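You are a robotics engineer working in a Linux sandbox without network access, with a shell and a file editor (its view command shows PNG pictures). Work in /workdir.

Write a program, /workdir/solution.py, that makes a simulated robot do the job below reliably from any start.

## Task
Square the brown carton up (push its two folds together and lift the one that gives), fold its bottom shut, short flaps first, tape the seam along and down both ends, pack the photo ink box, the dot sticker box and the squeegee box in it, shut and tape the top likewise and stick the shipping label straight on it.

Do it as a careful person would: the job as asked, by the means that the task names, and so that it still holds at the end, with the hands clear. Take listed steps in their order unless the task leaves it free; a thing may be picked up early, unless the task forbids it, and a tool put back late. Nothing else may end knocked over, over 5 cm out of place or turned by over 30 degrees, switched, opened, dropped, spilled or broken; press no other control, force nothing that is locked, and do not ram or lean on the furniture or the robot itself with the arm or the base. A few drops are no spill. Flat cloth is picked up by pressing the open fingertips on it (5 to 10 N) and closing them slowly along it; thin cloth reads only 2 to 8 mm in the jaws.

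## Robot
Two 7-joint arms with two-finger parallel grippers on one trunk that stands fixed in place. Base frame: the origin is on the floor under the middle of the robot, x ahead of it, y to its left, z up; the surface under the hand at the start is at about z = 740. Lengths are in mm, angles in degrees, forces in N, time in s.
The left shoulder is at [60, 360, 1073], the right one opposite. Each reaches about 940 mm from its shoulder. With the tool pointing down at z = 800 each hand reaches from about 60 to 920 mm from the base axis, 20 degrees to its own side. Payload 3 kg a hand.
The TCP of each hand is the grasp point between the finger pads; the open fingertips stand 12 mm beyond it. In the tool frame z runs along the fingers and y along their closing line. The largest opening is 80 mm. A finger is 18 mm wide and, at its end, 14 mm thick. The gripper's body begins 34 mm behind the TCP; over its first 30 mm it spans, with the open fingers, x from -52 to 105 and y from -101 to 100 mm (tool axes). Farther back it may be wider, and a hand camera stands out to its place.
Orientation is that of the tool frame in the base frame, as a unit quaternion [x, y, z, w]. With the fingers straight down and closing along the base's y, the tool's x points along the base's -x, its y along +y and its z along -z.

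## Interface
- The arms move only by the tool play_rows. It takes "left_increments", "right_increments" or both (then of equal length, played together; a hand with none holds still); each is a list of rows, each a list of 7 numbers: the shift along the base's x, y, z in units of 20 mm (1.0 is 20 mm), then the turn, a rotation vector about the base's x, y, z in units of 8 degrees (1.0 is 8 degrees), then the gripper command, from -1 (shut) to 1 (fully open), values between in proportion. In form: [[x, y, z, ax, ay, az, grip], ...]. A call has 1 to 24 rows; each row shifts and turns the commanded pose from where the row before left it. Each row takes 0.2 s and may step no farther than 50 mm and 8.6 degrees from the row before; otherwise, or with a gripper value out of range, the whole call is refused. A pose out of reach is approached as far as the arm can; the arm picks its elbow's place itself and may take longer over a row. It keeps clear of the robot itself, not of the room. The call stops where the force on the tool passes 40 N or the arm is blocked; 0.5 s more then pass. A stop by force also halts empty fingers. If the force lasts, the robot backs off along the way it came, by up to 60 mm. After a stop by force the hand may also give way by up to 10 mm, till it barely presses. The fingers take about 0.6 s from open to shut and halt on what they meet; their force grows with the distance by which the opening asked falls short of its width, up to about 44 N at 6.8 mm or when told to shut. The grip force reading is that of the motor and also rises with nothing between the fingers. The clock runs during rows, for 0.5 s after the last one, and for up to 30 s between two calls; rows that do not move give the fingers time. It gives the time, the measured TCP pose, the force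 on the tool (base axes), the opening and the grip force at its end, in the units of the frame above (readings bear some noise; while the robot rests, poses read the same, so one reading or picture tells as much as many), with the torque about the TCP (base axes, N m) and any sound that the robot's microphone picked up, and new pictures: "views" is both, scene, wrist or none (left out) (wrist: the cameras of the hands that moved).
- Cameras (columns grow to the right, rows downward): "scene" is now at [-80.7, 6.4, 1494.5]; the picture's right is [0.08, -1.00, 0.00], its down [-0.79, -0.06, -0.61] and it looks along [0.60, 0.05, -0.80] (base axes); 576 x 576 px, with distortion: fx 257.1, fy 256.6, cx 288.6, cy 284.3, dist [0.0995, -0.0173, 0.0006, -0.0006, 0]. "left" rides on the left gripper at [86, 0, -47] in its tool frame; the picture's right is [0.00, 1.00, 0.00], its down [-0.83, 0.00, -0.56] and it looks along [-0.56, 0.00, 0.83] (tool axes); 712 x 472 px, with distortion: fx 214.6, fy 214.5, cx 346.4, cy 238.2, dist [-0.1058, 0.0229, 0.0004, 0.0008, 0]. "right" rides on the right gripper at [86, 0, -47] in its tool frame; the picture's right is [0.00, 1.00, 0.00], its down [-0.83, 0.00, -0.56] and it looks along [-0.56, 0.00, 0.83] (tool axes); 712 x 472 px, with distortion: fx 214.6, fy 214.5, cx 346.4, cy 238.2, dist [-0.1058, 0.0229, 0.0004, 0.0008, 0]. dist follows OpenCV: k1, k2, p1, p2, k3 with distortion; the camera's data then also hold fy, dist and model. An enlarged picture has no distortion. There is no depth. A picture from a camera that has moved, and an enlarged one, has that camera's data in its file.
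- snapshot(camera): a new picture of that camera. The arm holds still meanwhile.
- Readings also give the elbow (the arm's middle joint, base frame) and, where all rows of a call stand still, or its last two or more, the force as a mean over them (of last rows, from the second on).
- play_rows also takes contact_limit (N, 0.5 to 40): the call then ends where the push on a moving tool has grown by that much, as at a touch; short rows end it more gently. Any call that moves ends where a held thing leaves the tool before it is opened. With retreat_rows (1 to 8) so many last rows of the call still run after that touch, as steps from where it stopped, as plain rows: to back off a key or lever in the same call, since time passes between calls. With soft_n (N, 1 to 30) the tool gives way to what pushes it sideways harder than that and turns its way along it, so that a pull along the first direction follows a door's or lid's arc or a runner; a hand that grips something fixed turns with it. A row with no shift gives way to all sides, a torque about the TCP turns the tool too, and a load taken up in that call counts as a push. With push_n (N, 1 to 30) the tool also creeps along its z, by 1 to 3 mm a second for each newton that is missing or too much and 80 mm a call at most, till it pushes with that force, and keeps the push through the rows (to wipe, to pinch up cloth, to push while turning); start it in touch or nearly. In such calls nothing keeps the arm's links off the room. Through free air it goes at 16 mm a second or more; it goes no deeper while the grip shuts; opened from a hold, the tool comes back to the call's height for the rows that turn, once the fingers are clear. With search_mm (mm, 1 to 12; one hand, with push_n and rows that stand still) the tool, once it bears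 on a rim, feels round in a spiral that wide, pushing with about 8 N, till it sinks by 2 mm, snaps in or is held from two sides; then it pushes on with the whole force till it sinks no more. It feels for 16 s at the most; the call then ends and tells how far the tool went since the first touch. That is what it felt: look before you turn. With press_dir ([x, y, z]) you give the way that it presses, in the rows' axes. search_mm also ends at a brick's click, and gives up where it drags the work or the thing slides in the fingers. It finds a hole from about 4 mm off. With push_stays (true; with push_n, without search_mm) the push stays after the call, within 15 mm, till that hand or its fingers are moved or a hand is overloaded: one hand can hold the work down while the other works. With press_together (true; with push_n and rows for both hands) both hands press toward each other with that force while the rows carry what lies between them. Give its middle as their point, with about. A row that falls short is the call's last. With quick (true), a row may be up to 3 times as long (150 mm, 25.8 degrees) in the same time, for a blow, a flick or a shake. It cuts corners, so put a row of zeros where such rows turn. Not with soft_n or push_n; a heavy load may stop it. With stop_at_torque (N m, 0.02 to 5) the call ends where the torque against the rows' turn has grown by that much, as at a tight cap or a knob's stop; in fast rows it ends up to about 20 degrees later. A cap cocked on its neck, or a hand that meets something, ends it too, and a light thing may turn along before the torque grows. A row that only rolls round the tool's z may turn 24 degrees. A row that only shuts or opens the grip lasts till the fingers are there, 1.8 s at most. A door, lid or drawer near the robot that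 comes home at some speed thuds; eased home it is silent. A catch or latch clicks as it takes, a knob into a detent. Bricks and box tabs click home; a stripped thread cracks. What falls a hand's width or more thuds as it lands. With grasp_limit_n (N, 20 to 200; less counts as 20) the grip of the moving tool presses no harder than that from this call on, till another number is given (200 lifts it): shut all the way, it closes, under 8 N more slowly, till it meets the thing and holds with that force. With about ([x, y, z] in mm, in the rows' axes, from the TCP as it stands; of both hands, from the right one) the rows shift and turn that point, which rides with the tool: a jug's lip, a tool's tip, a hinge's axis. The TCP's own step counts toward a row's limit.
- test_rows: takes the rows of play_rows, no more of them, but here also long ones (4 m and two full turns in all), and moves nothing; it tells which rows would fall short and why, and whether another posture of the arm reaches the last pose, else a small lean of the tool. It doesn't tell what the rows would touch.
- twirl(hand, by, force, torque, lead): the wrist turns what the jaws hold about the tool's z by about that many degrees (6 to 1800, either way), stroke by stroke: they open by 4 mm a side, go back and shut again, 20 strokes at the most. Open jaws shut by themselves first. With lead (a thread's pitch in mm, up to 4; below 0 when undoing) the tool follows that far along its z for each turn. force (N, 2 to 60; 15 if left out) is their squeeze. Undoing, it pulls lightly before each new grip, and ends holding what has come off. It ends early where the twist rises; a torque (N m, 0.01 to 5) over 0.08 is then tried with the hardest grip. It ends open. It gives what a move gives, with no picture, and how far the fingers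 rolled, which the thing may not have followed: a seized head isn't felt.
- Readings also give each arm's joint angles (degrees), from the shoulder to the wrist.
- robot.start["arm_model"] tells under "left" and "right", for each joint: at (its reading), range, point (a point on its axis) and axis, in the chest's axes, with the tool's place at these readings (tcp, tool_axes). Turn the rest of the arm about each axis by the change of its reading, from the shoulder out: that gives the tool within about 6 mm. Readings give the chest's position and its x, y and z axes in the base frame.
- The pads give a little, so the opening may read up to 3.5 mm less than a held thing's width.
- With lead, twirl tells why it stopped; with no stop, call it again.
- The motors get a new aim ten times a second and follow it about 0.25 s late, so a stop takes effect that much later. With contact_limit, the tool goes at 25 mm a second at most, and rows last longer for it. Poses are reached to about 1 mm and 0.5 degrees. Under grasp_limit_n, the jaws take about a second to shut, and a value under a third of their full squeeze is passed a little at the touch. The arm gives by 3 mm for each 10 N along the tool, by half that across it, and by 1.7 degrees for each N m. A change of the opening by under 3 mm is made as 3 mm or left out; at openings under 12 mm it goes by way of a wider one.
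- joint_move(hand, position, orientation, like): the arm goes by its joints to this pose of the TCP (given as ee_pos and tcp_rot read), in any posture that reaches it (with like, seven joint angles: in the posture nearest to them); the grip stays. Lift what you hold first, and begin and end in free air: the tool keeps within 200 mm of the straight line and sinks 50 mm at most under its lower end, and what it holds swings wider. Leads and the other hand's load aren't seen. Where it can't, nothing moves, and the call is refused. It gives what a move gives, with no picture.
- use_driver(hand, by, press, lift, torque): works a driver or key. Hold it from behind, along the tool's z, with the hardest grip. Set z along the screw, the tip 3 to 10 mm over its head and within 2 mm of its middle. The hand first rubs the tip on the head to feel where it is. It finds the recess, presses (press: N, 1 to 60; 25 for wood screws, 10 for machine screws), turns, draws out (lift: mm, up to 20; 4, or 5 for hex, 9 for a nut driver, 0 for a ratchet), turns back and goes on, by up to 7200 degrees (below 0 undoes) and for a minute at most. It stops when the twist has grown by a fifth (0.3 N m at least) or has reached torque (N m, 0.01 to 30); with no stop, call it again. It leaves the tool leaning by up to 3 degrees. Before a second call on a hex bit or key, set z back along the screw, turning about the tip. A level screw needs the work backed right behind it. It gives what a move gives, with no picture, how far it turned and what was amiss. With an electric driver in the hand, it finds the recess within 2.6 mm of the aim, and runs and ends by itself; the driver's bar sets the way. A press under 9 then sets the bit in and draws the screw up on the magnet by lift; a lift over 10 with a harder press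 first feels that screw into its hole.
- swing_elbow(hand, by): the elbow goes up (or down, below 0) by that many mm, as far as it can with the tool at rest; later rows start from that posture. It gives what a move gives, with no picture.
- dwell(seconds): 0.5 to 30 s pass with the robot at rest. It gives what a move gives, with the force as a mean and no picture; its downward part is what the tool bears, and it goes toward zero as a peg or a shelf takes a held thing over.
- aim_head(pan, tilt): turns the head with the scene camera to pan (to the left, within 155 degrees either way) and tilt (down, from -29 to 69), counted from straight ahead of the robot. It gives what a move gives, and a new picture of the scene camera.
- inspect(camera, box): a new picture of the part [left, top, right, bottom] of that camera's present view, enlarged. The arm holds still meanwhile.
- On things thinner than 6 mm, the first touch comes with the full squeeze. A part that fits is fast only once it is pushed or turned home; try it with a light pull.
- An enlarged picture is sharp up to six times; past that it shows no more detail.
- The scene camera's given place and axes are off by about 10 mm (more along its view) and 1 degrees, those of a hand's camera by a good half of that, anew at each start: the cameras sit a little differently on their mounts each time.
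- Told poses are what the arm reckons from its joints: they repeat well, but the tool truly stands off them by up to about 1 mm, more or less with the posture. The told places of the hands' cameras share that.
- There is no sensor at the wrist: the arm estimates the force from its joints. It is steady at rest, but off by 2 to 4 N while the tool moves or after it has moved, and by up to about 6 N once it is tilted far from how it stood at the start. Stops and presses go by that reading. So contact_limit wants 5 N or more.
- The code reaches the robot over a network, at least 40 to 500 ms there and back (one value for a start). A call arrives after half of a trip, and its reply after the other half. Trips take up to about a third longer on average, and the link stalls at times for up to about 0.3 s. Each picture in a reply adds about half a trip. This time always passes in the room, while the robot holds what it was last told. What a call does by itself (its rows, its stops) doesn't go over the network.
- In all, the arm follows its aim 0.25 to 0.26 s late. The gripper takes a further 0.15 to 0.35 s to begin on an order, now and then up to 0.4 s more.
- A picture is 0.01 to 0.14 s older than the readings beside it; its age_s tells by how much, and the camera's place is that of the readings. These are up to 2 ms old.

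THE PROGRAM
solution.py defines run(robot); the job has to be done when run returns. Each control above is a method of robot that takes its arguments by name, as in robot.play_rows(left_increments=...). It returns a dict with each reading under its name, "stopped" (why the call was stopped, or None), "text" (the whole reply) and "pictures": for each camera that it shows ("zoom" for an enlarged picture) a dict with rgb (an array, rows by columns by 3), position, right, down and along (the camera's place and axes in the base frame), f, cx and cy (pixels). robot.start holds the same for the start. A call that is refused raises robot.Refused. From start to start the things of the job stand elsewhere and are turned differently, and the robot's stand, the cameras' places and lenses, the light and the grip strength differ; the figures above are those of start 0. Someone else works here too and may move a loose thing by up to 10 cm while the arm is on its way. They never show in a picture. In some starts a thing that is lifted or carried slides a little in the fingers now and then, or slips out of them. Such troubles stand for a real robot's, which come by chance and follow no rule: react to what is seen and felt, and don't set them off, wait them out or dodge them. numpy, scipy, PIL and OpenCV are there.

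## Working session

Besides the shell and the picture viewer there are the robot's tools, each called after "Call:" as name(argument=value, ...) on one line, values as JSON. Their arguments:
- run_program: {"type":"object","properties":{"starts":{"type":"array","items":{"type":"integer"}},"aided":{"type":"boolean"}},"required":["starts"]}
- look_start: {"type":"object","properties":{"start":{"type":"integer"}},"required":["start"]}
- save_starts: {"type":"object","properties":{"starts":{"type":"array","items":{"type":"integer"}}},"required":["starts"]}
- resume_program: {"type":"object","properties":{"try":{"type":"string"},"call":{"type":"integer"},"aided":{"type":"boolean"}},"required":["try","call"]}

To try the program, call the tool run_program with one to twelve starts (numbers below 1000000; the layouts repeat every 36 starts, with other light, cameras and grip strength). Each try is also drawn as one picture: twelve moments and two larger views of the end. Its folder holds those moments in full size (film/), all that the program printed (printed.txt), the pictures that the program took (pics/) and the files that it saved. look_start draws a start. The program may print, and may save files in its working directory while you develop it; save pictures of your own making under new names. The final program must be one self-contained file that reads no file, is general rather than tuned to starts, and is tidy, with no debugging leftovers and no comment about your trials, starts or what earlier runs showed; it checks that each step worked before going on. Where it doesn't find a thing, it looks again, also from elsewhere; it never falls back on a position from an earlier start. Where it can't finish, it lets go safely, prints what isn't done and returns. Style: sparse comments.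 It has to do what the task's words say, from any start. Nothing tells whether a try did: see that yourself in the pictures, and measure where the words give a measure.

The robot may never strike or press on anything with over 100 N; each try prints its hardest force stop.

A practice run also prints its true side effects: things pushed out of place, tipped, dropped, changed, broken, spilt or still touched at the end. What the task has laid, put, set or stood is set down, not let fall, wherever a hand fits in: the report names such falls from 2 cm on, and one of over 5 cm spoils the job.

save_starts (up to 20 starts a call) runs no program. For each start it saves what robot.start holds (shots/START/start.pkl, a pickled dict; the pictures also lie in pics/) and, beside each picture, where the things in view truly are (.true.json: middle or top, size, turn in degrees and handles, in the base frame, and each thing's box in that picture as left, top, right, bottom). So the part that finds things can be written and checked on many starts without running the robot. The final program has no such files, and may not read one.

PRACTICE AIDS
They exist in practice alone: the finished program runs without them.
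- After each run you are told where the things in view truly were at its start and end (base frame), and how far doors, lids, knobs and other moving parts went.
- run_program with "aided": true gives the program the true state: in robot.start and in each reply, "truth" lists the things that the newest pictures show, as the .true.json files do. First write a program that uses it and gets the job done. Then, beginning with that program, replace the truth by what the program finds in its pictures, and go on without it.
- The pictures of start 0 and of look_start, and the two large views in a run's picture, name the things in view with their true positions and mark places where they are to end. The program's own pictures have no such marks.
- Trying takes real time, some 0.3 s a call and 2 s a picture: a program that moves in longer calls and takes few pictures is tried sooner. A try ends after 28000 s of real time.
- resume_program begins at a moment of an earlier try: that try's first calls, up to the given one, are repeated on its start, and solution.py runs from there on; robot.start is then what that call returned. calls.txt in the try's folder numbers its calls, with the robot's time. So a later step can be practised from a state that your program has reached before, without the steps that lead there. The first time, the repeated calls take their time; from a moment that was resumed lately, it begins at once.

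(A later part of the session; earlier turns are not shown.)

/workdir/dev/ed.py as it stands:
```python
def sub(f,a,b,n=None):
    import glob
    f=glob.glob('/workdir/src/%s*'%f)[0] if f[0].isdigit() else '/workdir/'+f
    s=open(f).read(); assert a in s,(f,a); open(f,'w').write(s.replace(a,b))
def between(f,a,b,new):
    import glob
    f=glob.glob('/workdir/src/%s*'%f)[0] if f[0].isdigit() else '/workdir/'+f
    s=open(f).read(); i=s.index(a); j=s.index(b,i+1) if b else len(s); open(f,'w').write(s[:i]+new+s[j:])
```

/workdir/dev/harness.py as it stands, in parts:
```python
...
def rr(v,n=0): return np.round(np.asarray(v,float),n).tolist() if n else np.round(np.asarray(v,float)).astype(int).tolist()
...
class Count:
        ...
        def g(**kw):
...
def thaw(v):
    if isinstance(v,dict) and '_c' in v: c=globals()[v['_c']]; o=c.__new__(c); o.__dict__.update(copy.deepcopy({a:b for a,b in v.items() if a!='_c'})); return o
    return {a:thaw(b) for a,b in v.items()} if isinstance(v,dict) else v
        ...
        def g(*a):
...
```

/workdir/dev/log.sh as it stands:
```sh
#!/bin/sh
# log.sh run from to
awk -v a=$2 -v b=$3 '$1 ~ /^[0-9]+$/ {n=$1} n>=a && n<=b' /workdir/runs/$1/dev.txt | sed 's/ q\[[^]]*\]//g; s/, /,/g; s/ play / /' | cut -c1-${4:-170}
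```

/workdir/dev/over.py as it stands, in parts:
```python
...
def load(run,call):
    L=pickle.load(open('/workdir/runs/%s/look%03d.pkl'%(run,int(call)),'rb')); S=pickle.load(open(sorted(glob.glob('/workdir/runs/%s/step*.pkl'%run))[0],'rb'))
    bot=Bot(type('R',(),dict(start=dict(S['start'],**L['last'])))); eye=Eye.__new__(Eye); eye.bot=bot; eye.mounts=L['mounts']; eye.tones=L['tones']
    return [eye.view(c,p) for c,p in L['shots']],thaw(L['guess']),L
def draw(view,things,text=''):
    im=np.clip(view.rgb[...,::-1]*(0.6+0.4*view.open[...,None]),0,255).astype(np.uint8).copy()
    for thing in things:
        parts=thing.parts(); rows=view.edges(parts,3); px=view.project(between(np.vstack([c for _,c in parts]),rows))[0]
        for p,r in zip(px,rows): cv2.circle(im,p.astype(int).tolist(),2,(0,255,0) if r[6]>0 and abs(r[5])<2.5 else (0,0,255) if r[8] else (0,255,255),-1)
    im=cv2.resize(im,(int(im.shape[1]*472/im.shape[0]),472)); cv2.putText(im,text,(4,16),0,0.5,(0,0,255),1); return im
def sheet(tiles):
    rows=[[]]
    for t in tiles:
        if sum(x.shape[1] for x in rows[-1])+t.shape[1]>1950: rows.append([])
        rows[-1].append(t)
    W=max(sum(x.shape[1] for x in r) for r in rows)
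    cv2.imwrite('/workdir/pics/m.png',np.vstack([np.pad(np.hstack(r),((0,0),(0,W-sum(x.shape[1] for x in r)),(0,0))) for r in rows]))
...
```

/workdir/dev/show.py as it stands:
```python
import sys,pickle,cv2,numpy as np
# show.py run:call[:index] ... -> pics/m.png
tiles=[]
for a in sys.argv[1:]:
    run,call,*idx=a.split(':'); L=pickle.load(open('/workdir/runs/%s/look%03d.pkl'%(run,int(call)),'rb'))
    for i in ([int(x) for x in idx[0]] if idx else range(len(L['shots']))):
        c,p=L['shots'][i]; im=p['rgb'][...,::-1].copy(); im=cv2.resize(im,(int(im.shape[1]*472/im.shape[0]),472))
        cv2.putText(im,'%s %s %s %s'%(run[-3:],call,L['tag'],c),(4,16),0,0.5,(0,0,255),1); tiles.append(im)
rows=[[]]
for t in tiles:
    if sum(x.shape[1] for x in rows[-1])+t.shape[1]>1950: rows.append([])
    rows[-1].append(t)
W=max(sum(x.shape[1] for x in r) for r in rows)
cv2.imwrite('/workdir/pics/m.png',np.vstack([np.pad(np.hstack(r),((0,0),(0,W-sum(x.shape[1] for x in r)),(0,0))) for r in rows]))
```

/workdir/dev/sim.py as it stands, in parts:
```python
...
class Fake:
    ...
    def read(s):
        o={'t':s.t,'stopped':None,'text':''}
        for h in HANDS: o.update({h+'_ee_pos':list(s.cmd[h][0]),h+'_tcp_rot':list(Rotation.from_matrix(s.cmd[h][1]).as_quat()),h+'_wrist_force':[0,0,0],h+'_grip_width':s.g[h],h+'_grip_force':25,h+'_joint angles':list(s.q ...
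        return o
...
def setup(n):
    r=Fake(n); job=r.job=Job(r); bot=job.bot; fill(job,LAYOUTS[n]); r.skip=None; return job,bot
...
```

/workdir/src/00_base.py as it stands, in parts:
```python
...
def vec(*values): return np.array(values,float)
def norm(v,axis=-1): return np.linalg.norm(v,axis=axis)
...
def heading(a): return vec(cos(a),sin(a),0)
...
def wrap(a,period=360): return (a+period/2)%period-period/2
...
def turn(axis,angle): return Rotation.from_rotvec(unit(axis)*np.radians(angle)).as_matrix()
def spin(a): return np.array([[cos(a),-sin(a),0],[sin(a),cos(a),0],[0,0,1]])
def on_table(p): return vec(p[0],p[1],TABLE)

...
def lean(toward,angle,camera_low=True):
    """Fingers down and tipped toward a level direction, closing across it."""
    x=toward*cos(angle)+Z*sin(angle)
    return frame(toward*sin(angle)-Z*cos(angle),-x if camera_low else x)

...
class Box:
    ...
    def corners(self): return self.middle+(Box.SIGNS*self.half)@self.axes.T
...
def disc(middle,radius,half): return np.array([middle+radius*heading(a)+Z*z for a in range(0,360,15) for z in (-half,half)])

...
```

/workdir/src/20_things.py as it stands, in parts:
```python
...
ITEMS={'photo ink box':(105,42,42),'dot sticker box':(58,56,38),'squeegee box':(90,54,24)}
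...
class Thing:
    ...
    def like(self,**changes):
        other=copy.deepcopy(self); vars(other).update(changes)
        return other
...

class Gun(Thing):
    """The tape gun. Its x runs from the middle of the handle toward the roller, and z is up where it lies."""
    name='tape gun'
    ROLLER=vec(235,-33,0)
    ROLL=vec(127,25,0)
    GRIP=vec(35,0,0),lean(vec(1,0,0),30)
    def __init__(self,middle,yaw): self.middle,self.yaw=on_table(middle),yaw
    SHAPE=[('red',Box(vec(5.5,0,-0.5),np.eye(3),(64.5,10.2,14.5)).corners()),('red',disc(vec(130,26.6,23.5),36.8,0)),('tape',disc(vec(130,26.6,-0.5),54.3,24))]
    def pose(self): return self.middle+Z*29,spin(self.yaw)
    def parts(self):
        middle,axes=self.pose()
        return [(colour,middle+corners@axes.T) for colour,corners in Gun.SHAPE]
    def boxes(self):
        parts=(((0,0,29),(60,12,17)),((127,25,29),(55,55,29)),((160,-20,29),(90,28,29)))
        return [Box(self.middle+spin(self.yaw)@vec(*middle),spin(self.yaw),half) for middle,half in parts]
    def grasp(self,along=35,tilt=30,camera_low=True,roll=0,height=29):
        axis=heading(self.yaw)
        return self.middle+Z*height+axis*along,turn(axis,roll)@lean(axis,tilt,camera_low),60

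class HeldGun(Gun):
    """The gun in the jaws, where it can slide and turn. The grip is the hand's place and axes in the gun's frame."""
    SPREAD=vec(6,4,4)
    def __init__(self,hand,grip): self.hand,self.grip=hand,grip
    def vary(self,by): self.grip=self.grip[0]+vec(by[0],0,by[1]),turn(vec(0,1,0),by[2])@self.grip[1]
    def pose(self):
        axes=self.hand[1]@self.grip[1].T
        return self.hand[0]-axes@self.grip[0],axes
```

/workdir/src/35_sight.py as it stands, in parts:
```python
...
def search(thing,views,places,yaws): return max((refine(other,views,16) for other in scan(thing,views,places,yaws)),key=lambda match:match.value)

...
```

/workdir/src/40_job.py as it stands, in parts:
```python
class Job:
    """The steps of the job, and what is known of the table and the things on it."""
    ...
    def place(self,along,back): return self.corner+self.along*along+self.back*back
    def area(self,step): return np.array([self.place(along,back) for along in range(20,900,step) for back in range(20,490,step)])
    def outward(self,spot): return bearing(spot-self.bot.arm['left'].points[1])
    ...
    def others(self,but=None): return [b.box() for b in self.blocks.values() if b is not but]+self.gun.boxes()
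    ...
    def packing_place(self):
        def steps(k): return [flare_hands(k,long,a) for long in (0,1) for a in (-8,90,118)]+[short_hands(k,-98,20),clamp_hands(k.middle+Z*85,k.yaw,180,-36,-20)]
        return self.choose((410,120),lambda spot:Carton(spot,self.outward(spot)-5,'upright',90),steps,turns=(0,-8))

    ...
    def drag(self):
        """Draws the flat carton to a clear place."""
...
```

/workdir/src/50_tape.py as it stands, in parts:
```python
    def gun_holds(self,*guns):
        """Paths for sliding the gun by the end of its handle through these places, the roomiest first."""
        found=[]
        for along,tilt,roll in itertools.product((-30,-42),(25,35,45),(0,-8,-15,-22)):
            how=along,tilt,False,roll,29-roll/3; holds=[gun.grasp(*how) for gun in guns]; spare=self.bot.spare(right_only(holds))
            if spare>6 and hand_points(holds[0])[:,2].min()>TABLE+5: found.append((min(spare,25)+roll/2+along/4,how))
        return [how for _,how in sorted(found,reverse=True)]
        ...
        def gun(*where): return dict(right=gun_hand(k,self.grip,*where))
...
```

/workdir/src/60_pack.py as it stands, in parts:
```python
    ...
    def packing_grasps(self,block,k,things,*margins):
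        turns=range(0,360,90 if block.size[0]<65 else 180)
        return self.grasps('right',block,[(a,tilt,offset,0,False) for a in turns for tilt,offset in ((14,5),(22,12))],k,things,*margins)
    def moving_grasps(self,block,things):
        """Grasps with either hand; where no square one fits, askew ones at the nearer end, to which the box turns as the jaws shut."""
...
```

```bash
cd /workdir && sh dev/log.sh 074_start113 30 75 190; cat runs/074_start113/printed.txt; ls runs/074_start113 | tr '\n' ' '
```

```text
33 t52 restage:1167 l[507,-202,879] e[-0.0,0.1,0.9] F[2,0,-2] M[-0.09,-0.11,-0.15] w0.0  
34 t56 restage:1167 l[420,390,1160] e[-0.1,-0.4,0.5] F[-2,-2,-1] M[0.34,-0.34,-0.04] w79.8  
35 t57 restage:1167 l[420,390,1161] e[0.3,-0.5,0.6] F[-1,-1,-1] M[0.33,-0.34,-0.05] w79.8  
   plan 14 ('left','right') l:-23 r:g14
36 t59 pick:1117 r[654,-386,877] e[-1.2,-1.1,-0.1] F[1,-1,-1] M[-0.17,0.31,0.08] w0.0  
37 t62 pick:1117 r[767,-55,890] e[-1.1,-1.1,0.5] F[-2,1,0] M[-0.12,-0.07,-0.18] w80.0  
   look 40 squeegee box [741.9,-21.0] yaw133.4 moved [-1,0] 0 | 106/0 sure err[0.0,1.5] 0.4 tilt0
41 t63 pick:1118 r[765,-55,837] e[-1.6,-1.0,0.7] F[-1,3,2] M[-0.29,-0.1,-0.15] w80.0  
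   look 44 squeegee box [742.2,-20.8] yaw133.6 moved [0,0] 0 | 118/0 sure err[-0.0,1.1] 0.6 tilt0
45 t65 pick:1119 r[766,-54,793] e[-0.9,-0.6,0.7] F[-1,1,1] M[-0.33,-0.01,-0.08] w80.0  
46 t67 pick:1119 r[766,-54,767] e[-1.1,-0.5,0.9] F[0,1,1] M[-0.27,-0.04,-0.13] w80.0  
47 t69 pick:1119 r[766,-54,767] e[-1.0,-0.6,0.7] F[0,1,1] M[-0.1,0.08,0.03] w0.0  
   TROUBLE 47 tidy the squeegee box is not in the fingers
48 t71 let_go:1277 r[773,-95,821] e[-1.5,-1.3,0.4] F[0,1,0] M[-0.06,0.09,0.04] w0.0  
   plan 20 None l:g23 r:g21
49 t73 tour:827 l[420,389,1161] e[0.4,-0.6,0.6] F[0,-1,-2] M[0.13,-0.11,0.06] w79.8 r[773,-95,883] e[-1.4,-1.1,0.5] F[-1,3,0] M[-0.25,-0.03,-0.11] w0.0  
50 t76 tour:827 l[421,389,1160] e[0.6,-0.6,0.4] F[0,0,-2] M[-0.07,-0.01,-0.19] w79.8 r[478,-521,1061] e[-1.6,-0.8,1.0] F[-1,0,0] M[0.0,0.1,0.08] w80.0  
51 t77 tour:827 l[420,390,1160] e[0.4,-0.4,0.4] F[0,0,-2] M[-0.07,0.01,-0.18] w79.8 r[478,-521,1061] e[-1.6,-0.7,1.0] F[-1,0,0] M[0.0,0.13,0.13] w80.0  
   seek photo ink box ([355,-49,55,105,42,42],'err[-0.7,0.6] 0.2 tilt0')
   seek dot sticker box ([459,61,160,58,56,38],'err[0.5,0.6] -0.2 tilt0')
   seek squeegee box ([740,10,145,90,54,24],'err[-0.1,-0.3] 0.3 tilt0')
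   seek label feeder ([583,136,324,120,118,75],'no truth')
   seek carton ('lyi [541.9,-244.4] yaw-50.7 sk2 [0,0,0,0]','err[0.4,-1.8] 0.3 sk0 fl[0,0,0,0] tilt0')
   seek tape gun ([828,-493,50],'no truth')
== recover call 55 real 157 lyi [541.9,-244.4] yaw-50.7 sk2 [0,0,0,0]
== drag call 55 real 157 lyi [541.9,-244.4] yaw-50.7 sk2 [0,0,0,0]
   TROUBLE 55 tidy the squeegee box is out of reach
   plan 20 None l:g23 r:g25
56 t84 tour:827 l[420,390,1160] e[0.4,-0.4,0.4] F[0,0,-2] M[-0.07,0.01,-0.18] w79.8 r[478,-521,1061] e[-1.6,-0.7,1.0] F[-1,0,0] M[0.01,0.13,0.12] w80.0  
57 t85 tour:827 l[420,390,1160] e[0.4,-0.4,0.4] F[0,0,-2] M[-0.09,0.02,-0.18] w79.8 r[478,-521,1061] e[-1.6,-0.7,1.0] F[-1,0,0] M[0.0,0.13,0.12] w80.0  
   seek photo ink box ([355,-49,55,105,42,42],'err[-0.7,0.6] 0.2 tilt0')
   seek dot sticker box ([459,61,160,58,56,38],'err[0.5,0.6] -0.1 tilt0')
   seek squeegee box ([740,10,145,90,54,24],'err[-0.1,-0.2] 0.2 tilt0')
   seek label feeder ([582,136,324,120,118,75],'no truth')
   seek carton ('lyi [541.9,-244.4] yaw-50.8 sk2 [0,0,0,0]','err[0.4,-1.7] 0.2 sk0 fl[0,0,0,0] tilt0')
   seek tape gun ([828,-493,50],'no truth')
== recover call 61 real 175 lyi [541.9,-244.4] yaw-50.8 sk2 [0,0,0,0]
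== drag call 61 real 176 lyi [541.9,-244.4] yaw-50.8 sk2 [0,0,0,0]
   TROUBLE 61 tidy the squeegee box is out of reach
   plan 20 None l:g23 r:g25
62 t90 tour:827 l[420,390,1160] e[0.4,-0.4,0.4] F[0,0,-2] M[-0.06,0.01,-0.18] w79.8 r[478,-521,1061] e[-1.6,-0.7,1.0] F[-1,0,0] M[0.0,0.12,0.12] w80.0  
63 t91 tour:827 l[420,390,1160] e[0.4,-0.4,0.4] F[0,0,-2] M[-0.06,0.0,-0.17] w79.8 r[478,-521,1061] e[-1.6,-0.7,1.0] F[-1,0,0] M[0.01,0.12,0.12] w80.0  
   seek photo ink box ([355,-49,55,105,42,42],'err[-0.7,0.6] 0.2 tilt0')
   seek dot sticker box ([459,61,160,58,56,38],'err[0.5,0.5] -0.1 tilt0')
   seek squeegee box ([740,10,145,90,54,24],'err[-0.1,-0.2] 0.3 tilt0')
   seek label feeder ([583,136,324,120,118,75],'no truth')
   seek carton ('lyi [541.9,-244.4] yaw-50.8 sk2 [0,0,0,0]','err[0.4,-1.7] 0.2 sk0 fl[0,0,0,0] tilt0')
   seek tape gun ([828,-493,50],'no truth')
== recover call 67 real 192 lyi [541.9,-244.4] yaw-50.8 sk2 [0,0,0,0]
== drag call 67 real 192 lyi [541.9,-244.4] yaw-50.8 sk2 [0,0,0,0]
   TROUBLE 67 tidy the squeegee box is out of reach
   plan 20 None l:g23 r:g25
68 t97 tour:827 l[420,390,1160] e[0.4,-0.4,0.4] F[0,0,-2] M[-0.07,0.0,-0.18] w79.8 r[478,-521,1061] e[-1.6,-0.7,1.0] F[-1,0,0] M[0.01,0.12,0.13] w80.0  
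69 t98 tour:827 l[420,390,1160] e[0.4,-0.4,0.4] F[0,0,-2] M[-0.08,0.01,-0.18] w79.8 r[478,-521,1061] e[-1.6,-0.7,1.0] F[-1,0,0] M[0.02,0.14,0.13] w80.0  
   seek photo ink box ([355,-49,55,105,42,42],'err[-0.7,0.6] 0.2 tilt0')
   seek dot sticker box ([459,61,160,58,56,38],'err[0.5,0.6] -0.1 tilt0')
   seek squeegee box ([740,10,145,90,54,24],'err[-0.1,-0.2] 0.3 tilt0')
   seek label feeder ([582,136,324,120,118,75],'no truth')
   seek carton ('lyi [541.9,-244.4] yaw-50.8 sk2 [0,0,0,0]','err[0.4,-1.7] 0.2 sk0 fl[0,0,0,0] tilt0')
   seek tape gun ([828,-493,50],'no truth')
== recover call 73 real 208 lyi [541.9,-244.4] yaw-50.8 sk2 [0,0,0,0]
== drag call 73 real 209 lyi [541.9,-244.4] yaw-50.8 sk2 [0,0,0,0]
   TROUBLE 73 tidy the squeegee box is out of reach
   plan 20 None l:g23 r:g25
74 t103 l[420,390,1160] e[0.4,-0.4,0.4] F[0,0,-2] M[-0.07,0.0,-0.19] w79.8 r[478,-521,1061] e[-1.6,-0.7,1.0] F[-1,0,0] M[0.0,0.14,0.13] w80.0  
75 t104 l[420,390,1160] e[0.4,-0.4,0.4] F[0,0,-2] M[-0.07,0.0,-0.18] w79.8 r[478,-521,1061] e[-1.6,-0.7,1.0] F[-1,0,0] M[0.0,0.14,0.13] w80.0  
[47 tidy] Trying to square the carton up: the squeegee box is not in the fingers
[55 tidy] Trying to square the carton up: the squeegee box is out of reach
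[61 tidy] Trying to square the carton up: the squeegee box is out of reach
[67 tidy] Trying to square the carton up: the squeegee box is out of reach
[73 tidy] Trying to square the carton up: the squeegee box is out of reach
Not done: square the carton up; shut and tape the bottom; turn the carton over; pack the photo ink box; pack the dot sticker box; pack the squeegee box; shut and tape the top; stick the label on; put the tape gun back
t 104.1 real 222
calls.txt dev.txt end.json film film.png look006.pkl look009.pkl look012.pkl look015.pkl look018.pkl look022.pkl look026.pkl look032.pkl look040.pkl look044.pkl look055.pkl look061.pkl look067.pkl look073.pkl pics printed.txt solution.py step018.pkl step032.pkl step047.pkl step055.pkl step061.pkl step067.pkl step073.pkl 
```

```bash
cd /workdir && python3 dev/show.py 074_start113:40 074_start113:44 074_start113:55:0
```

```text
(no output)
```

View /workdir/pics/m.png

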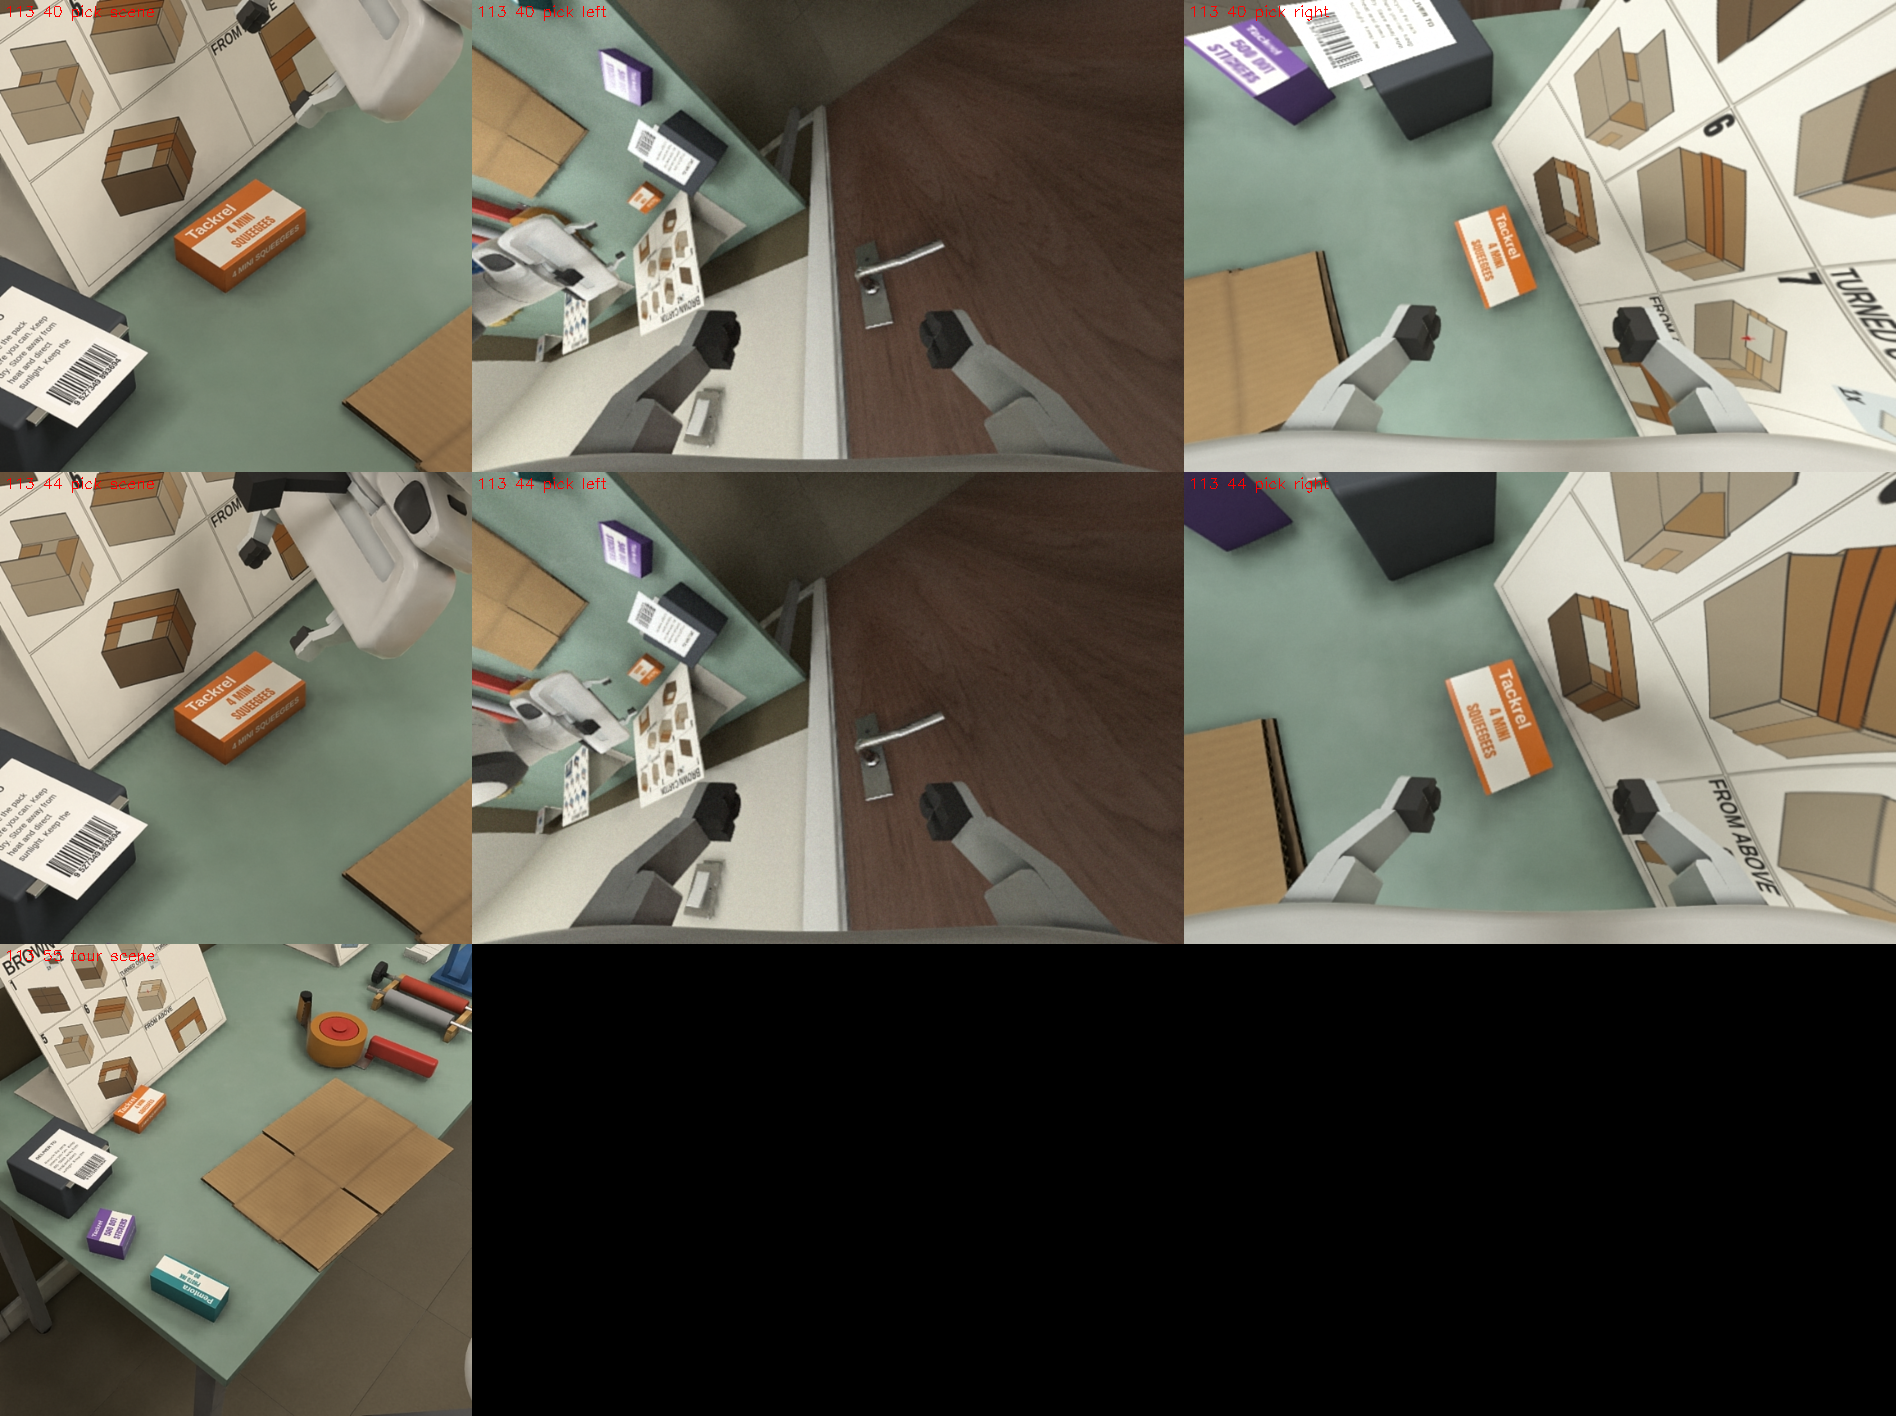

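```bash
cd /workdir && export OMP_NUM_THREADS=1 OPENBLAS_NUM_THREADS=1 && cat > dev/t1.py <<'E'
LIB=1; exec(open('/workdir/dev/sim.py').read())
from multiprocessing import Pool
def one(n):
    job,bot=setup(n); job.drag(); k=job.packing_place().like(flaps=vec(*[-62]*4)); out=[]
    for b in map(job.blocks.get,ITEMS):
        if job.packing_grasps(b,k,job.others(b),6,16): continue
        d=b.middle-job.corner; g=job.moving_grasps(b,job.others(b))
        out.append('%s(%d,%d,%d) r%d l%d %s'%(b.name[:3],d@job.along,d@job.back,wrap(b.yaw+45,180),norm((b.middle-vec(60,-360,0))[:2]),norm((b.middle-vec(60,360,0))[:2]),g and (g[0][3][0],round(g[0][0]),g[0][1],len(g))))
    return out
for n,o in enumerate(Pool(2).map(one,range(36),1)):
    if o: print(n,*o)
E
time python3 dev/t1.py
```

```text
1 squ(304,417,-41) r711 l792 ('r', 23, (0, 30, 0, 0, False), 62)
3 pho(150,228,59) r669 l499 ('l', 24, (0, 0, 0, 0, False), 228) squ(464,398,52) r883 l853 ('l', 22, (180, 42, 0, 0, False), 32)
4 squ(317,423,-9) r798 l783 ('r', 17, (-22, 15, np.float64(-34.0), -10, False), 11)
5 squ(328,432,-2) r762 l781 ('r', 9, (158, 42, np.float64(-34.0), -10, False), 1)
6 squ(388,396,-60) r890 l875 ('r', 17, (158, 42, np.float64(-34.0), 0, False), 10)
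9 pho(116,99,-30) r546 l590 ('l', 24, (0, 0, 0, 0, False), 240) dot(136,210,-42) r659 l626 ('l', 24, (0, 15, 0, 0, False), 26) squ(233,381,-85) r845 l773 ('l', 17, (158, 0, np.float64(-34.0), 0, False), 2)
10 squ(262,382,81) r783 l689 ('l', 21, (180, 30, -20, 0, False), 36)
12 pho(140,109,-67) r461 l616 ('l', 24, (0, 0, 0, 0, False), 230) squ(301,407,2) r793 l811 ('r', 21, (0, 0, 0, 10, False), 24)
13 squ(266,395,-87) r709 l712 ('l', 15, (180, 42, -20, 10, False), 9)
14 squ(426,428,-16) r886 l904 []
17 dot(153,259,-4) r600 l534 ('l', 19, (-22, 42, np.float64(-18.0), 0, False), 38)
19 squ(330,391,-12) r806 l755 ('l', 23, (180, 0, 0, 0, False), 79)
20 pho(108,83,-4) r441 l637 ('l', 24, (0, 0, 0, 0, False), 252)
21 pho(88,95,9) r439 l566 ('l', 22, (0, 0, -20, 0, False), 182) squ(266,420,8) r795 l782 ('l', 12, (0, 15, -20, 10, False), 2)
22 pho(133,129,1) r422 l564 ('l', 12, (0, 0, 20, -10, False), 18)
23 squ(401,411,-44) r836 l908 ('r', 14, (180, 30, 0, -10, False), 8)
24 squ(333,368,-23) r815 l845 ('r', 18, (0, 0, 0, -10, True), 19)
25 squ(324,392,-13) r788 l829 ('r', 21, (0, 0, 0, -10, False), 66)
28 squ(287,408,72) r790 l798 ('r', 17, (0, 15, 20, 10, False), 2)
29 squ(243,424,-51) r781 l714 ('r', 22, (0, 42, 0, 0, False), 38)
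30 pho(144,129,-4) r433 l624 ('l', 24, (0, 0, 0, 0, False), 252) squ(342,408,-12) r763 l837 ('r', 20, (0, 15, 0, -10, False), 32)
31 squ(413,413,64) r843 l919 ('r', 23, (0, 30, 0, 0, False), 33)
real	1m1.770s
user	1m57.746s
sys	0m1.150s
```

```bash
cd /workdir && ls runs/074_start112/look1[89]* runs/069_start107/look* runs/074_start111/look5* | tr '\n' ' ' | sed 's/runs\///g; s/.pkl//g'; sh dev/log.sh 074_start112 168 182 150
```

```text
069_start107/look006 069_start107/look009 069_start107/look012 069_start107/look015 069_start107/look018 069_start107/look022 069_start107/look026 069_start107/look032 069_start107/look039 069_start107/look043 069_start107/look054 069_start107/look061 069_start107/look072 069_start107/look076 069_start107/look089 069_start107/look094 069_start107/look100 069_start107/look107 069_start107/look115 069_start107/look120 069_start107/look127 069_start107/look130 069_start107/look134 069_start107/look138 069_start107/look149 069_start107/look183 069_start107/look186 069_start107/look192 069_start107/look204 069_start107/look210 069_start107/look221 069_start107/look232 069_start107/look237 069_start107/look241 069_start107/look245 069_start107/look254 069_start107/look266 069_start107/look271 069_start107/look275 069_start107/look287 069_start107/look292 069_start107/look296 069_start107/look300 069_start107/look309 069_start107/look321 069_start107/look325 069_start107/look329 069_start107/look338 069_start107/look349 069_start107/look355 069_start107/look360 069_start107/look369 069_start107/look376 069_start107/look384 069_start107/look389 069_start107/look396 069_start107/look399 069_start107/look403 069_start107/look407 069_start107/look424 069_start107/look430 069_start107/look437 069_start107/look442 069_start107/look449 069_start107/look452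 069_start107/look462 069_start107/look467 069_start107/look474 069_start107/look479 069_start107/look486 069_start107/look489 069_start107/look498 069_start107/look503 069_start107/look510 069_start107/look515 069_start107/look522 069_start107/look525 069_start107/look534 069_start107/look539 069_start107/look548 069_start107/look555 069_start107/look562 069_start107/look567 069_start107/look574 069_start107/look577 074_start111/look501 074_start111/look504 074_start111/look512 074_start111/look515 074_start111/look518 074_start111/look521 074_start111/look524 074_start111/look530 074_start111/look533 074_start111/look536 074_start111/look540 074_start111/look543 074_start111/look549 074_start111/look552 074_start111/look555 074_start111/look558 074_start111/look561 074_start112/look184 074_start112/look187 074_start112/look191 074_start112/look195 074_start112/look199 168 t254 take_gun:979 r[806,-520,1049] e[0.0,0.9,0.2] F[-2,-2,-7] M[-0.15,-0.15,-0.06] w22.0  
== take_gun call 168 real 519 inv [599.7,-180.0] yaw-61.9 sk88 [90,90,91,90]
   plan 12 ('left','right') l:-19 r:j12
168 joint_move REFUSED it found no way there; nothing moved
169 join t258 tape:999 r[776,-394,1188] e[-0.7,-0.3,0.0] F[-1,-2,-8] M[0.59,0.3,0.15] w22.0  
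170 join t262 tape:999 r[689,-348,1193] e[-0.4,-0.3,0.6] F[-2,-3,-6] M[0.28,0.0,0.03] w22.0  
170 joint_move REFUSED it found no way there; nothing moved
171 join t268 tape:999 r[668,-357,1279] e[-0.2,0.2,0.6] F[-3,-2,-8] M[-0.02,0.2,0.06] w22.0  
172 join t273 tape:999 r[688,-348,1193] e[-0.8,-0.0,0.1] F[-2,-3,-6] M[0.15,0.17,0.1] w22.0  
173 t275 tape:999 r[690,-347,1139] e[0.9,0.4,-0.2] F[-3,-2,-4] M[0.31,-0.3,0.16] w0.0 thud stopped in row 3 (right hand): the held thing left the tool
   TROUBLE 173 tape stopped in row 3 (right hand): the held thing left the tool; the commanded pose is now the measured one
174 t277 let_go:1277 l[593,-86,985] e[1.1,0.4,5.4] F[3,1,-1] M[-0.31,-0.11,-0.21] w70.2  
   plan 20 ('left','right') l:j22 r:g21
175 t279 tour:827 l[594,-87,1009] e[1.7,-0.4,5.5] F[1,3,-1] M[-0.46,-0.1,0.0] w70.2 r[690,-347,1139] e[0.1,0.0,-0.1] F[-4,-1,-4] M[0.28,-0.39,0.0] w0.
176 join t281 tour:827 l[592,-87,1003] e[0.2,-0.2,-0.4] F[2,2,0] M[-0.23,-0.17,-0.15] w70.2  
177 join t284 tour:827 l[420,390,1160] e[0.4,0.1,0.2] F[1,1,2] M[-0.19,0.01,-0.05] w70.2  
178 t290 tour:827 r[482,-518,1060] e[2.0,1.8,-0.1] F[0,-1,-1] M[0.31,-0.02,-0.24] w79.9  
179 t291 tour:827 r[481,-520,1059] e[0.8,0.4,-0.6] F[0,-2,-3] M[0.33,0.0,-0.26] w79.9  
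180 t292 tour:827 l[419,390,1160] e[-0.7,0.4,0.2] F[-1,1,2] M[-0.11,-0.05,-0.14] w79.9 r[481,-520,1059] e[0.9,0.5,-0.6] F[0,-2,-3] M[0.31,0.02,-0.25] 
   seek photo ink box ([362,-42,141,105,42,42],'err[0.9,0.7] -0.6 tilt0')
   seek dot sticker box ([505,60,24,58,56,38],'err[-0.4,0.4] -0.6 tilt0')
   seek squeegee box ([736,11,75,90,54,24],'err[-0.6,-0.8] -0.6 tilt0')
   seek label feeder ([602,135,315,120,118,75],'no truth')
   seek carton ('inv [605.2,-165.2] yaw-63.1 sk88 [90,90,90,53]','err[0.3,-0.6] -0.1 sk0 fl[1,1,37,0] tilt90')
   seek tape gun None
   plan 19 None l:g19 r:g25
```

```bash
cd /workdir && python3 dev/show.py 074_start112:184:0 074_start112:195 074_start112:199 074_start111:543:0 074_start111:561 069_start107:192:0
```

```text
(no output)
```

View /workdir/pics/m.png

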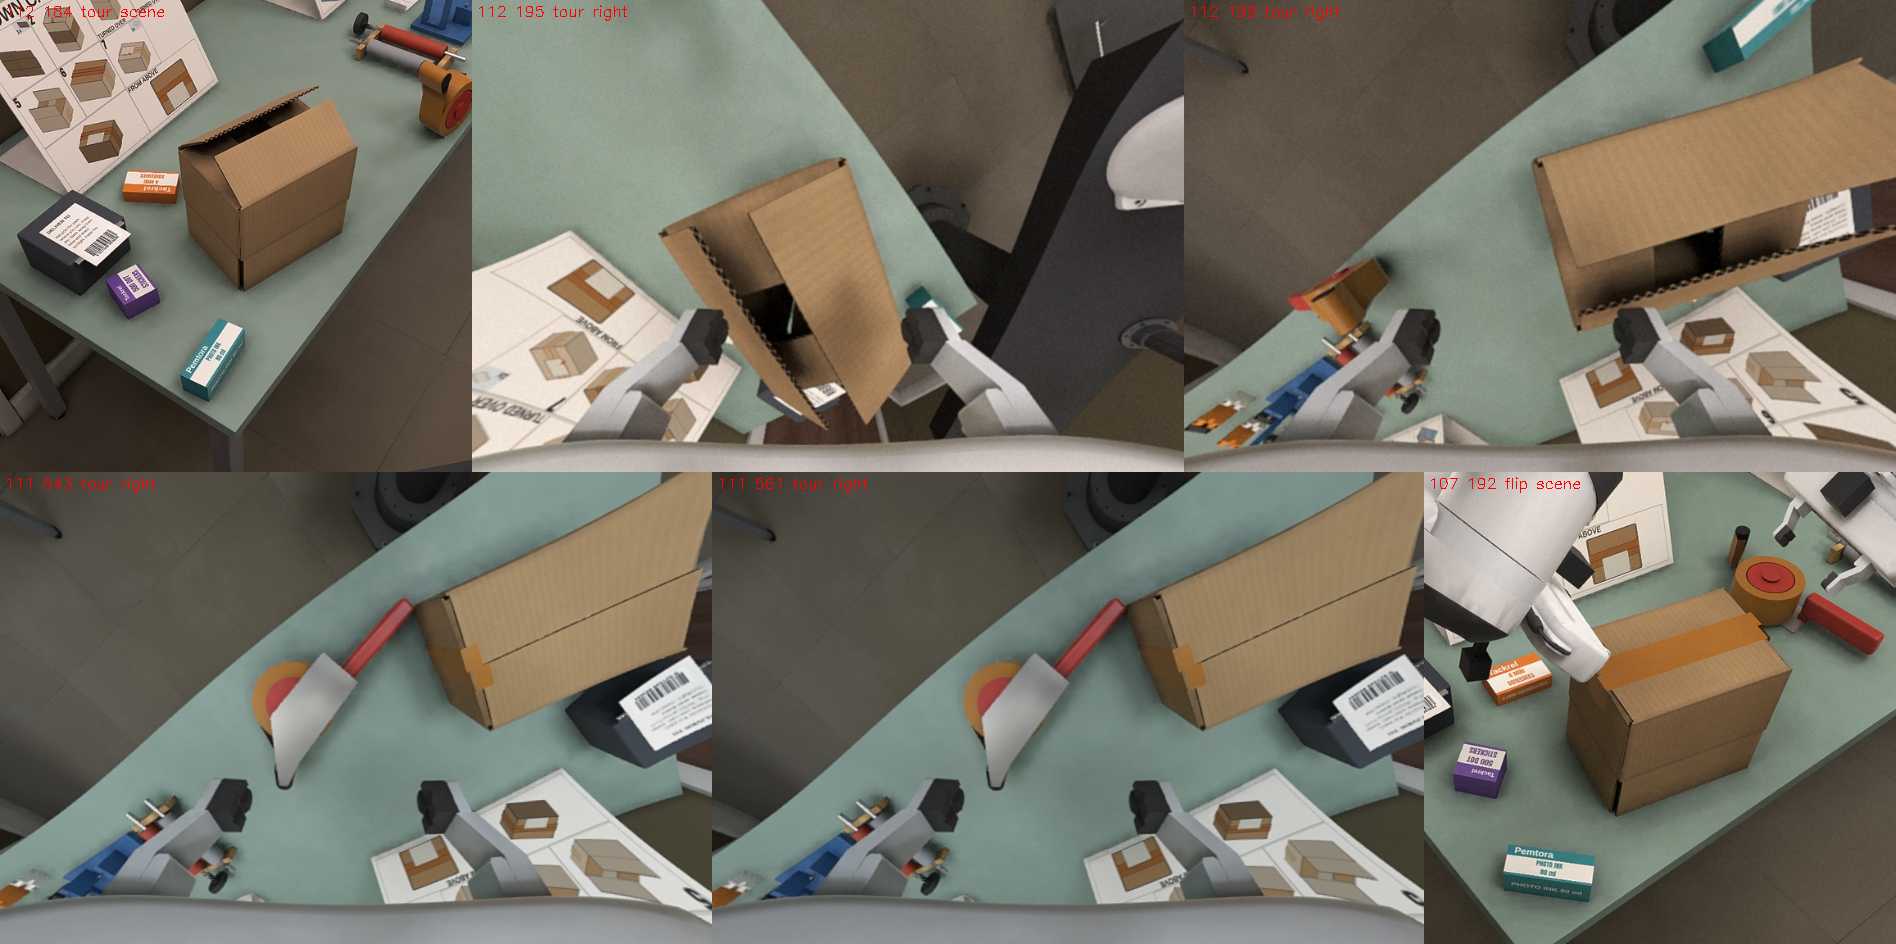

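```bash
cd /workdir && python3 - <<'E'
import pickle,json
for run,n in (('074_start112',184),('074_start111',543)):
    L=pickle.load(open('runs/%s/look%03d.pkl'%(run,n),'rb')); S=pickle.load(open('runs/%s/step018.pkl'%run,'rb')); c=S['job']['corner']; import numpy as np
    print(run,c.round(),S['job']['along'].round(2))
    for k,v in L['truth'].items():
        if 'carton' in k or 'box' in k: continue
        if run[-1]=='1' and 'gun' not in k: continue
        d=np.array(v['centre'])-c if 'centre' in v else None
        print(' ',k,d is not None and (round(d@S['job']['along']),round(d@S['job']['back']),round(d[2])),v.get('size'),v.get('yaw'),v.get('tilt'),v.get('handles'))
E
ls runs/074_start112/step* runs/074_start111/step5* | tr '\n' ' '
```

```text
074_start112 [240. -59. 740.] [ 0.71 -0.71  0.  ]
  shipping label (118, 367, 75) [76.0, 114.0, 0.0] -45.0 0 None
  door lever (-173, 744, 281) None None None [[567.0, 556.0, 1022.0]]
  red tape gun (791, 50, 49) [307.0, 125.0, 58.0] 121.0 90 [[882.0, -664.0, 772.0]]
  door (-461, 743, 259) None None None [[576.0, 544.0, 978.0]]
074_start111 [241.  77. 740.] [ 0.71 -0.7   0.  ]
  red tape gun (479, 115, 27) [307.0, 125.0, 58.0] -31.0 176 [[589.0, -116.0, 761.0]]
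runs/074_start111/step501.pkl runs/074_start111/step504.pkl runs/074_start111/step524.pkl runs/074_start111/step543.pkl runs/074_start112/step018.pkl runs/074_start112/step032.pkl runs/074_start112/step059.pkl runs/074_start112/step079.pkl runs/074_start112/step096.pkl runs/074_start112/step113.pkl runs/074_start112/step124.pkl runs/074_start112/step152.pkl runs/074_start112/step168.pkl runs/074_start112/step173.pkl runs/074_start112/step199.pkl runs/074_start112/step221.pkl runs/074_start112/step244.pkl 
```

```bash
cd /workdir && export OMP_NUM_THREADS=1 OPENBLAS_NUM_THREADS=1 && python3 - <<'E'
exec(open('dev/ed.py').read())
between('20','class Gun(Thing)','class HeldGun','''class Gun(Thing):
    """The tape gun. Its x runs from the middle of the handle toward the roller, and z is up where it lies as it should."""
    name='tape gun'
    ROLLER=vec(235,-33,0)
    ROLL=vec(130,26.6,-0.5)
    GRIP=vec(35,0,0),lean(vec(1,0,0),30)
    height,tilt=29,np.eye(3)
    def __init__(self,middle,yaw): self.middle,self.yaw=on_table(middle),yaw
    def pose(self): return self.middle+Z*self.height,spin(self.yaw)@self.tilt
    def at(self,points): return self.pose()[0]+points@self.pose()[1].T
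    def faces(self):
        """The gun as it may have come to rest: on either side or either edge."""
        rests=(29,0,0),(23,180,0),(31,-90,21.6),(20,90,-6.5)
        return [self.like(height=height,tilt=turn((0,-1,0),pitch)@turn((1,0,0),roll),SPREAD=vec(30,30,10,4,3,3)) for height,roll,pitch in rests]
    def vary(self,by):
        super().vary(by)
        if len(by)>3: self.height,self.tilt=self.height+by[3],Rotation.from_rotvec((by[4],by[5],0),degrees=True).as_matrix()@self.tilt
    def parts(self):
        handle=Box(vec(5.5,0,-0.5),np.eye(3),(64.5,10.2,14.5)).corners(); hub=disc(Gun.ROLL+Z*24*np.sign(self.tilt[2,2]+0.5),36.8,0)
        return [('red',self.at(handle)),('red',self.at(hub)),('tape',self.at(disc(Gun.ROLL,54.3,24)))]
    def boxes(self):
        parts=((0,0,0),(60,12,17)),(Gun.ROLL,(55,55,29)),((160,-20,0),(90,28,29))
        return [Box(self.at(vec(*middle)),self.pose()[1],half) for middle,half in parts]
    def grasp(self,along=35,tilt=30,camera_low=True,roll=0,up=0):
        axis=heading(self.yaw)
        return self.at(vec(along,0,0))+Z*up,turn(axis,roll)@lean(axis,tilt,camera_low),60

''')
sub('50','roll,29-roll/3','roll,-roll/3')
sub('40','range(20,900,step) for back in range(20,490,step)','range(20,980,step) for back in range(0,490,step)')
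E
cat > dev/t2.py <<'E'
LIB=1; exec(open('/workdir/dev/over.py').read())
tiles=[]
for run,calls in (('074_start112',(184,)),('074_start111',(512,))):
    S=pickle.load(open('/workdir/runs/%s/step018.pkl'%run,'rb')); job=Job.__new__(Job); job.__dict__.update(thaw(S['job'])); V=[]
    for c in calls: v,_,L=load(run,c); V+=v
    ms=[]
    for shape in job.gun.faces():
        t0=time.time(); m=search(shape,V,job.area(12),np.arange(0,360,12)); ms.append(m); g=m.thing
        print(run,m.agree,m.belied,m.sure,rr(m.unsure,1),rr(g.pose()[0]),rr(g.yaw),rr(g.pose()[1][2],2),'%.1f'%(time.time()-t0))
    print(L['truth'].get('red tape gun'))
    g=max(ms,key=lambda m:m.value).thing; tiles+=[draw(v,[g]) for v in V if v.camera!='left']
sheet(tiles)
E
python3 dev/t2.py
```

```text
074_start112 45 41.0 False [4.1, 1.7, 1.3, 3.1, 1.1, 0.9] [895, -692, 770] 104 [-0.05, -0.02, 1.0] 1.8
074_start112 47 25.0 False [3.1, 1.9, 0.5, 2.7, 1.5, 0.8] [752, -582, 760] 9 [-0.0, -0.11, -0.99] 1.1
074_start112 171 0.0 True [1.0, 0.8, 0.3, 0.8, 0.4, 0.3] [879, -666, 772] 121 [0.35, -0.94, 0.01] 1.0
074_start112 83 2.0 False [1.6, 1.3, 0.4, 1.5, 0.9, 0.6] [882, -666, 764] 120 [0.0, 1.0, -0.01] 1.2
{'name': 'red tape gun', 'centre': [834.0, -583.0, 789.0], 'size': [307.0, 125.0, 58.0], 'yaw': 121.0, 'tilt': 90, 'foot_top_z': [676.0, 903.0], 'handles': [[882.0, -664.0, 772.0]]}
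074_start111 141 22.0 True [1.3, 0.8, 0.6, 1.4, 0.7, 0.5] [599, -108, 760] 301 [0.07, -0.01, 1.0] 1.3
074_start111 247 0.0 True [0.4, 0.2, 0.1, 0.5, 0.4, 0.3] [590, -117, 761] 330 [0.06, 0.02, -1.0] 1.4
074_start111 66 19.0 False [0.9, 0.5, 0.3, 1.0, 1.2, 0.6] [578, -109, 764] 312 [0.37, -0.92, -0.09] 1.3
074_start111 108 7.0 True [1.1, 0.4, 0.3, 1.1, 0.8, 0.5] [596, -120, 760] 331 [-0.07, 0.95, -0.3] 1.5
None
```

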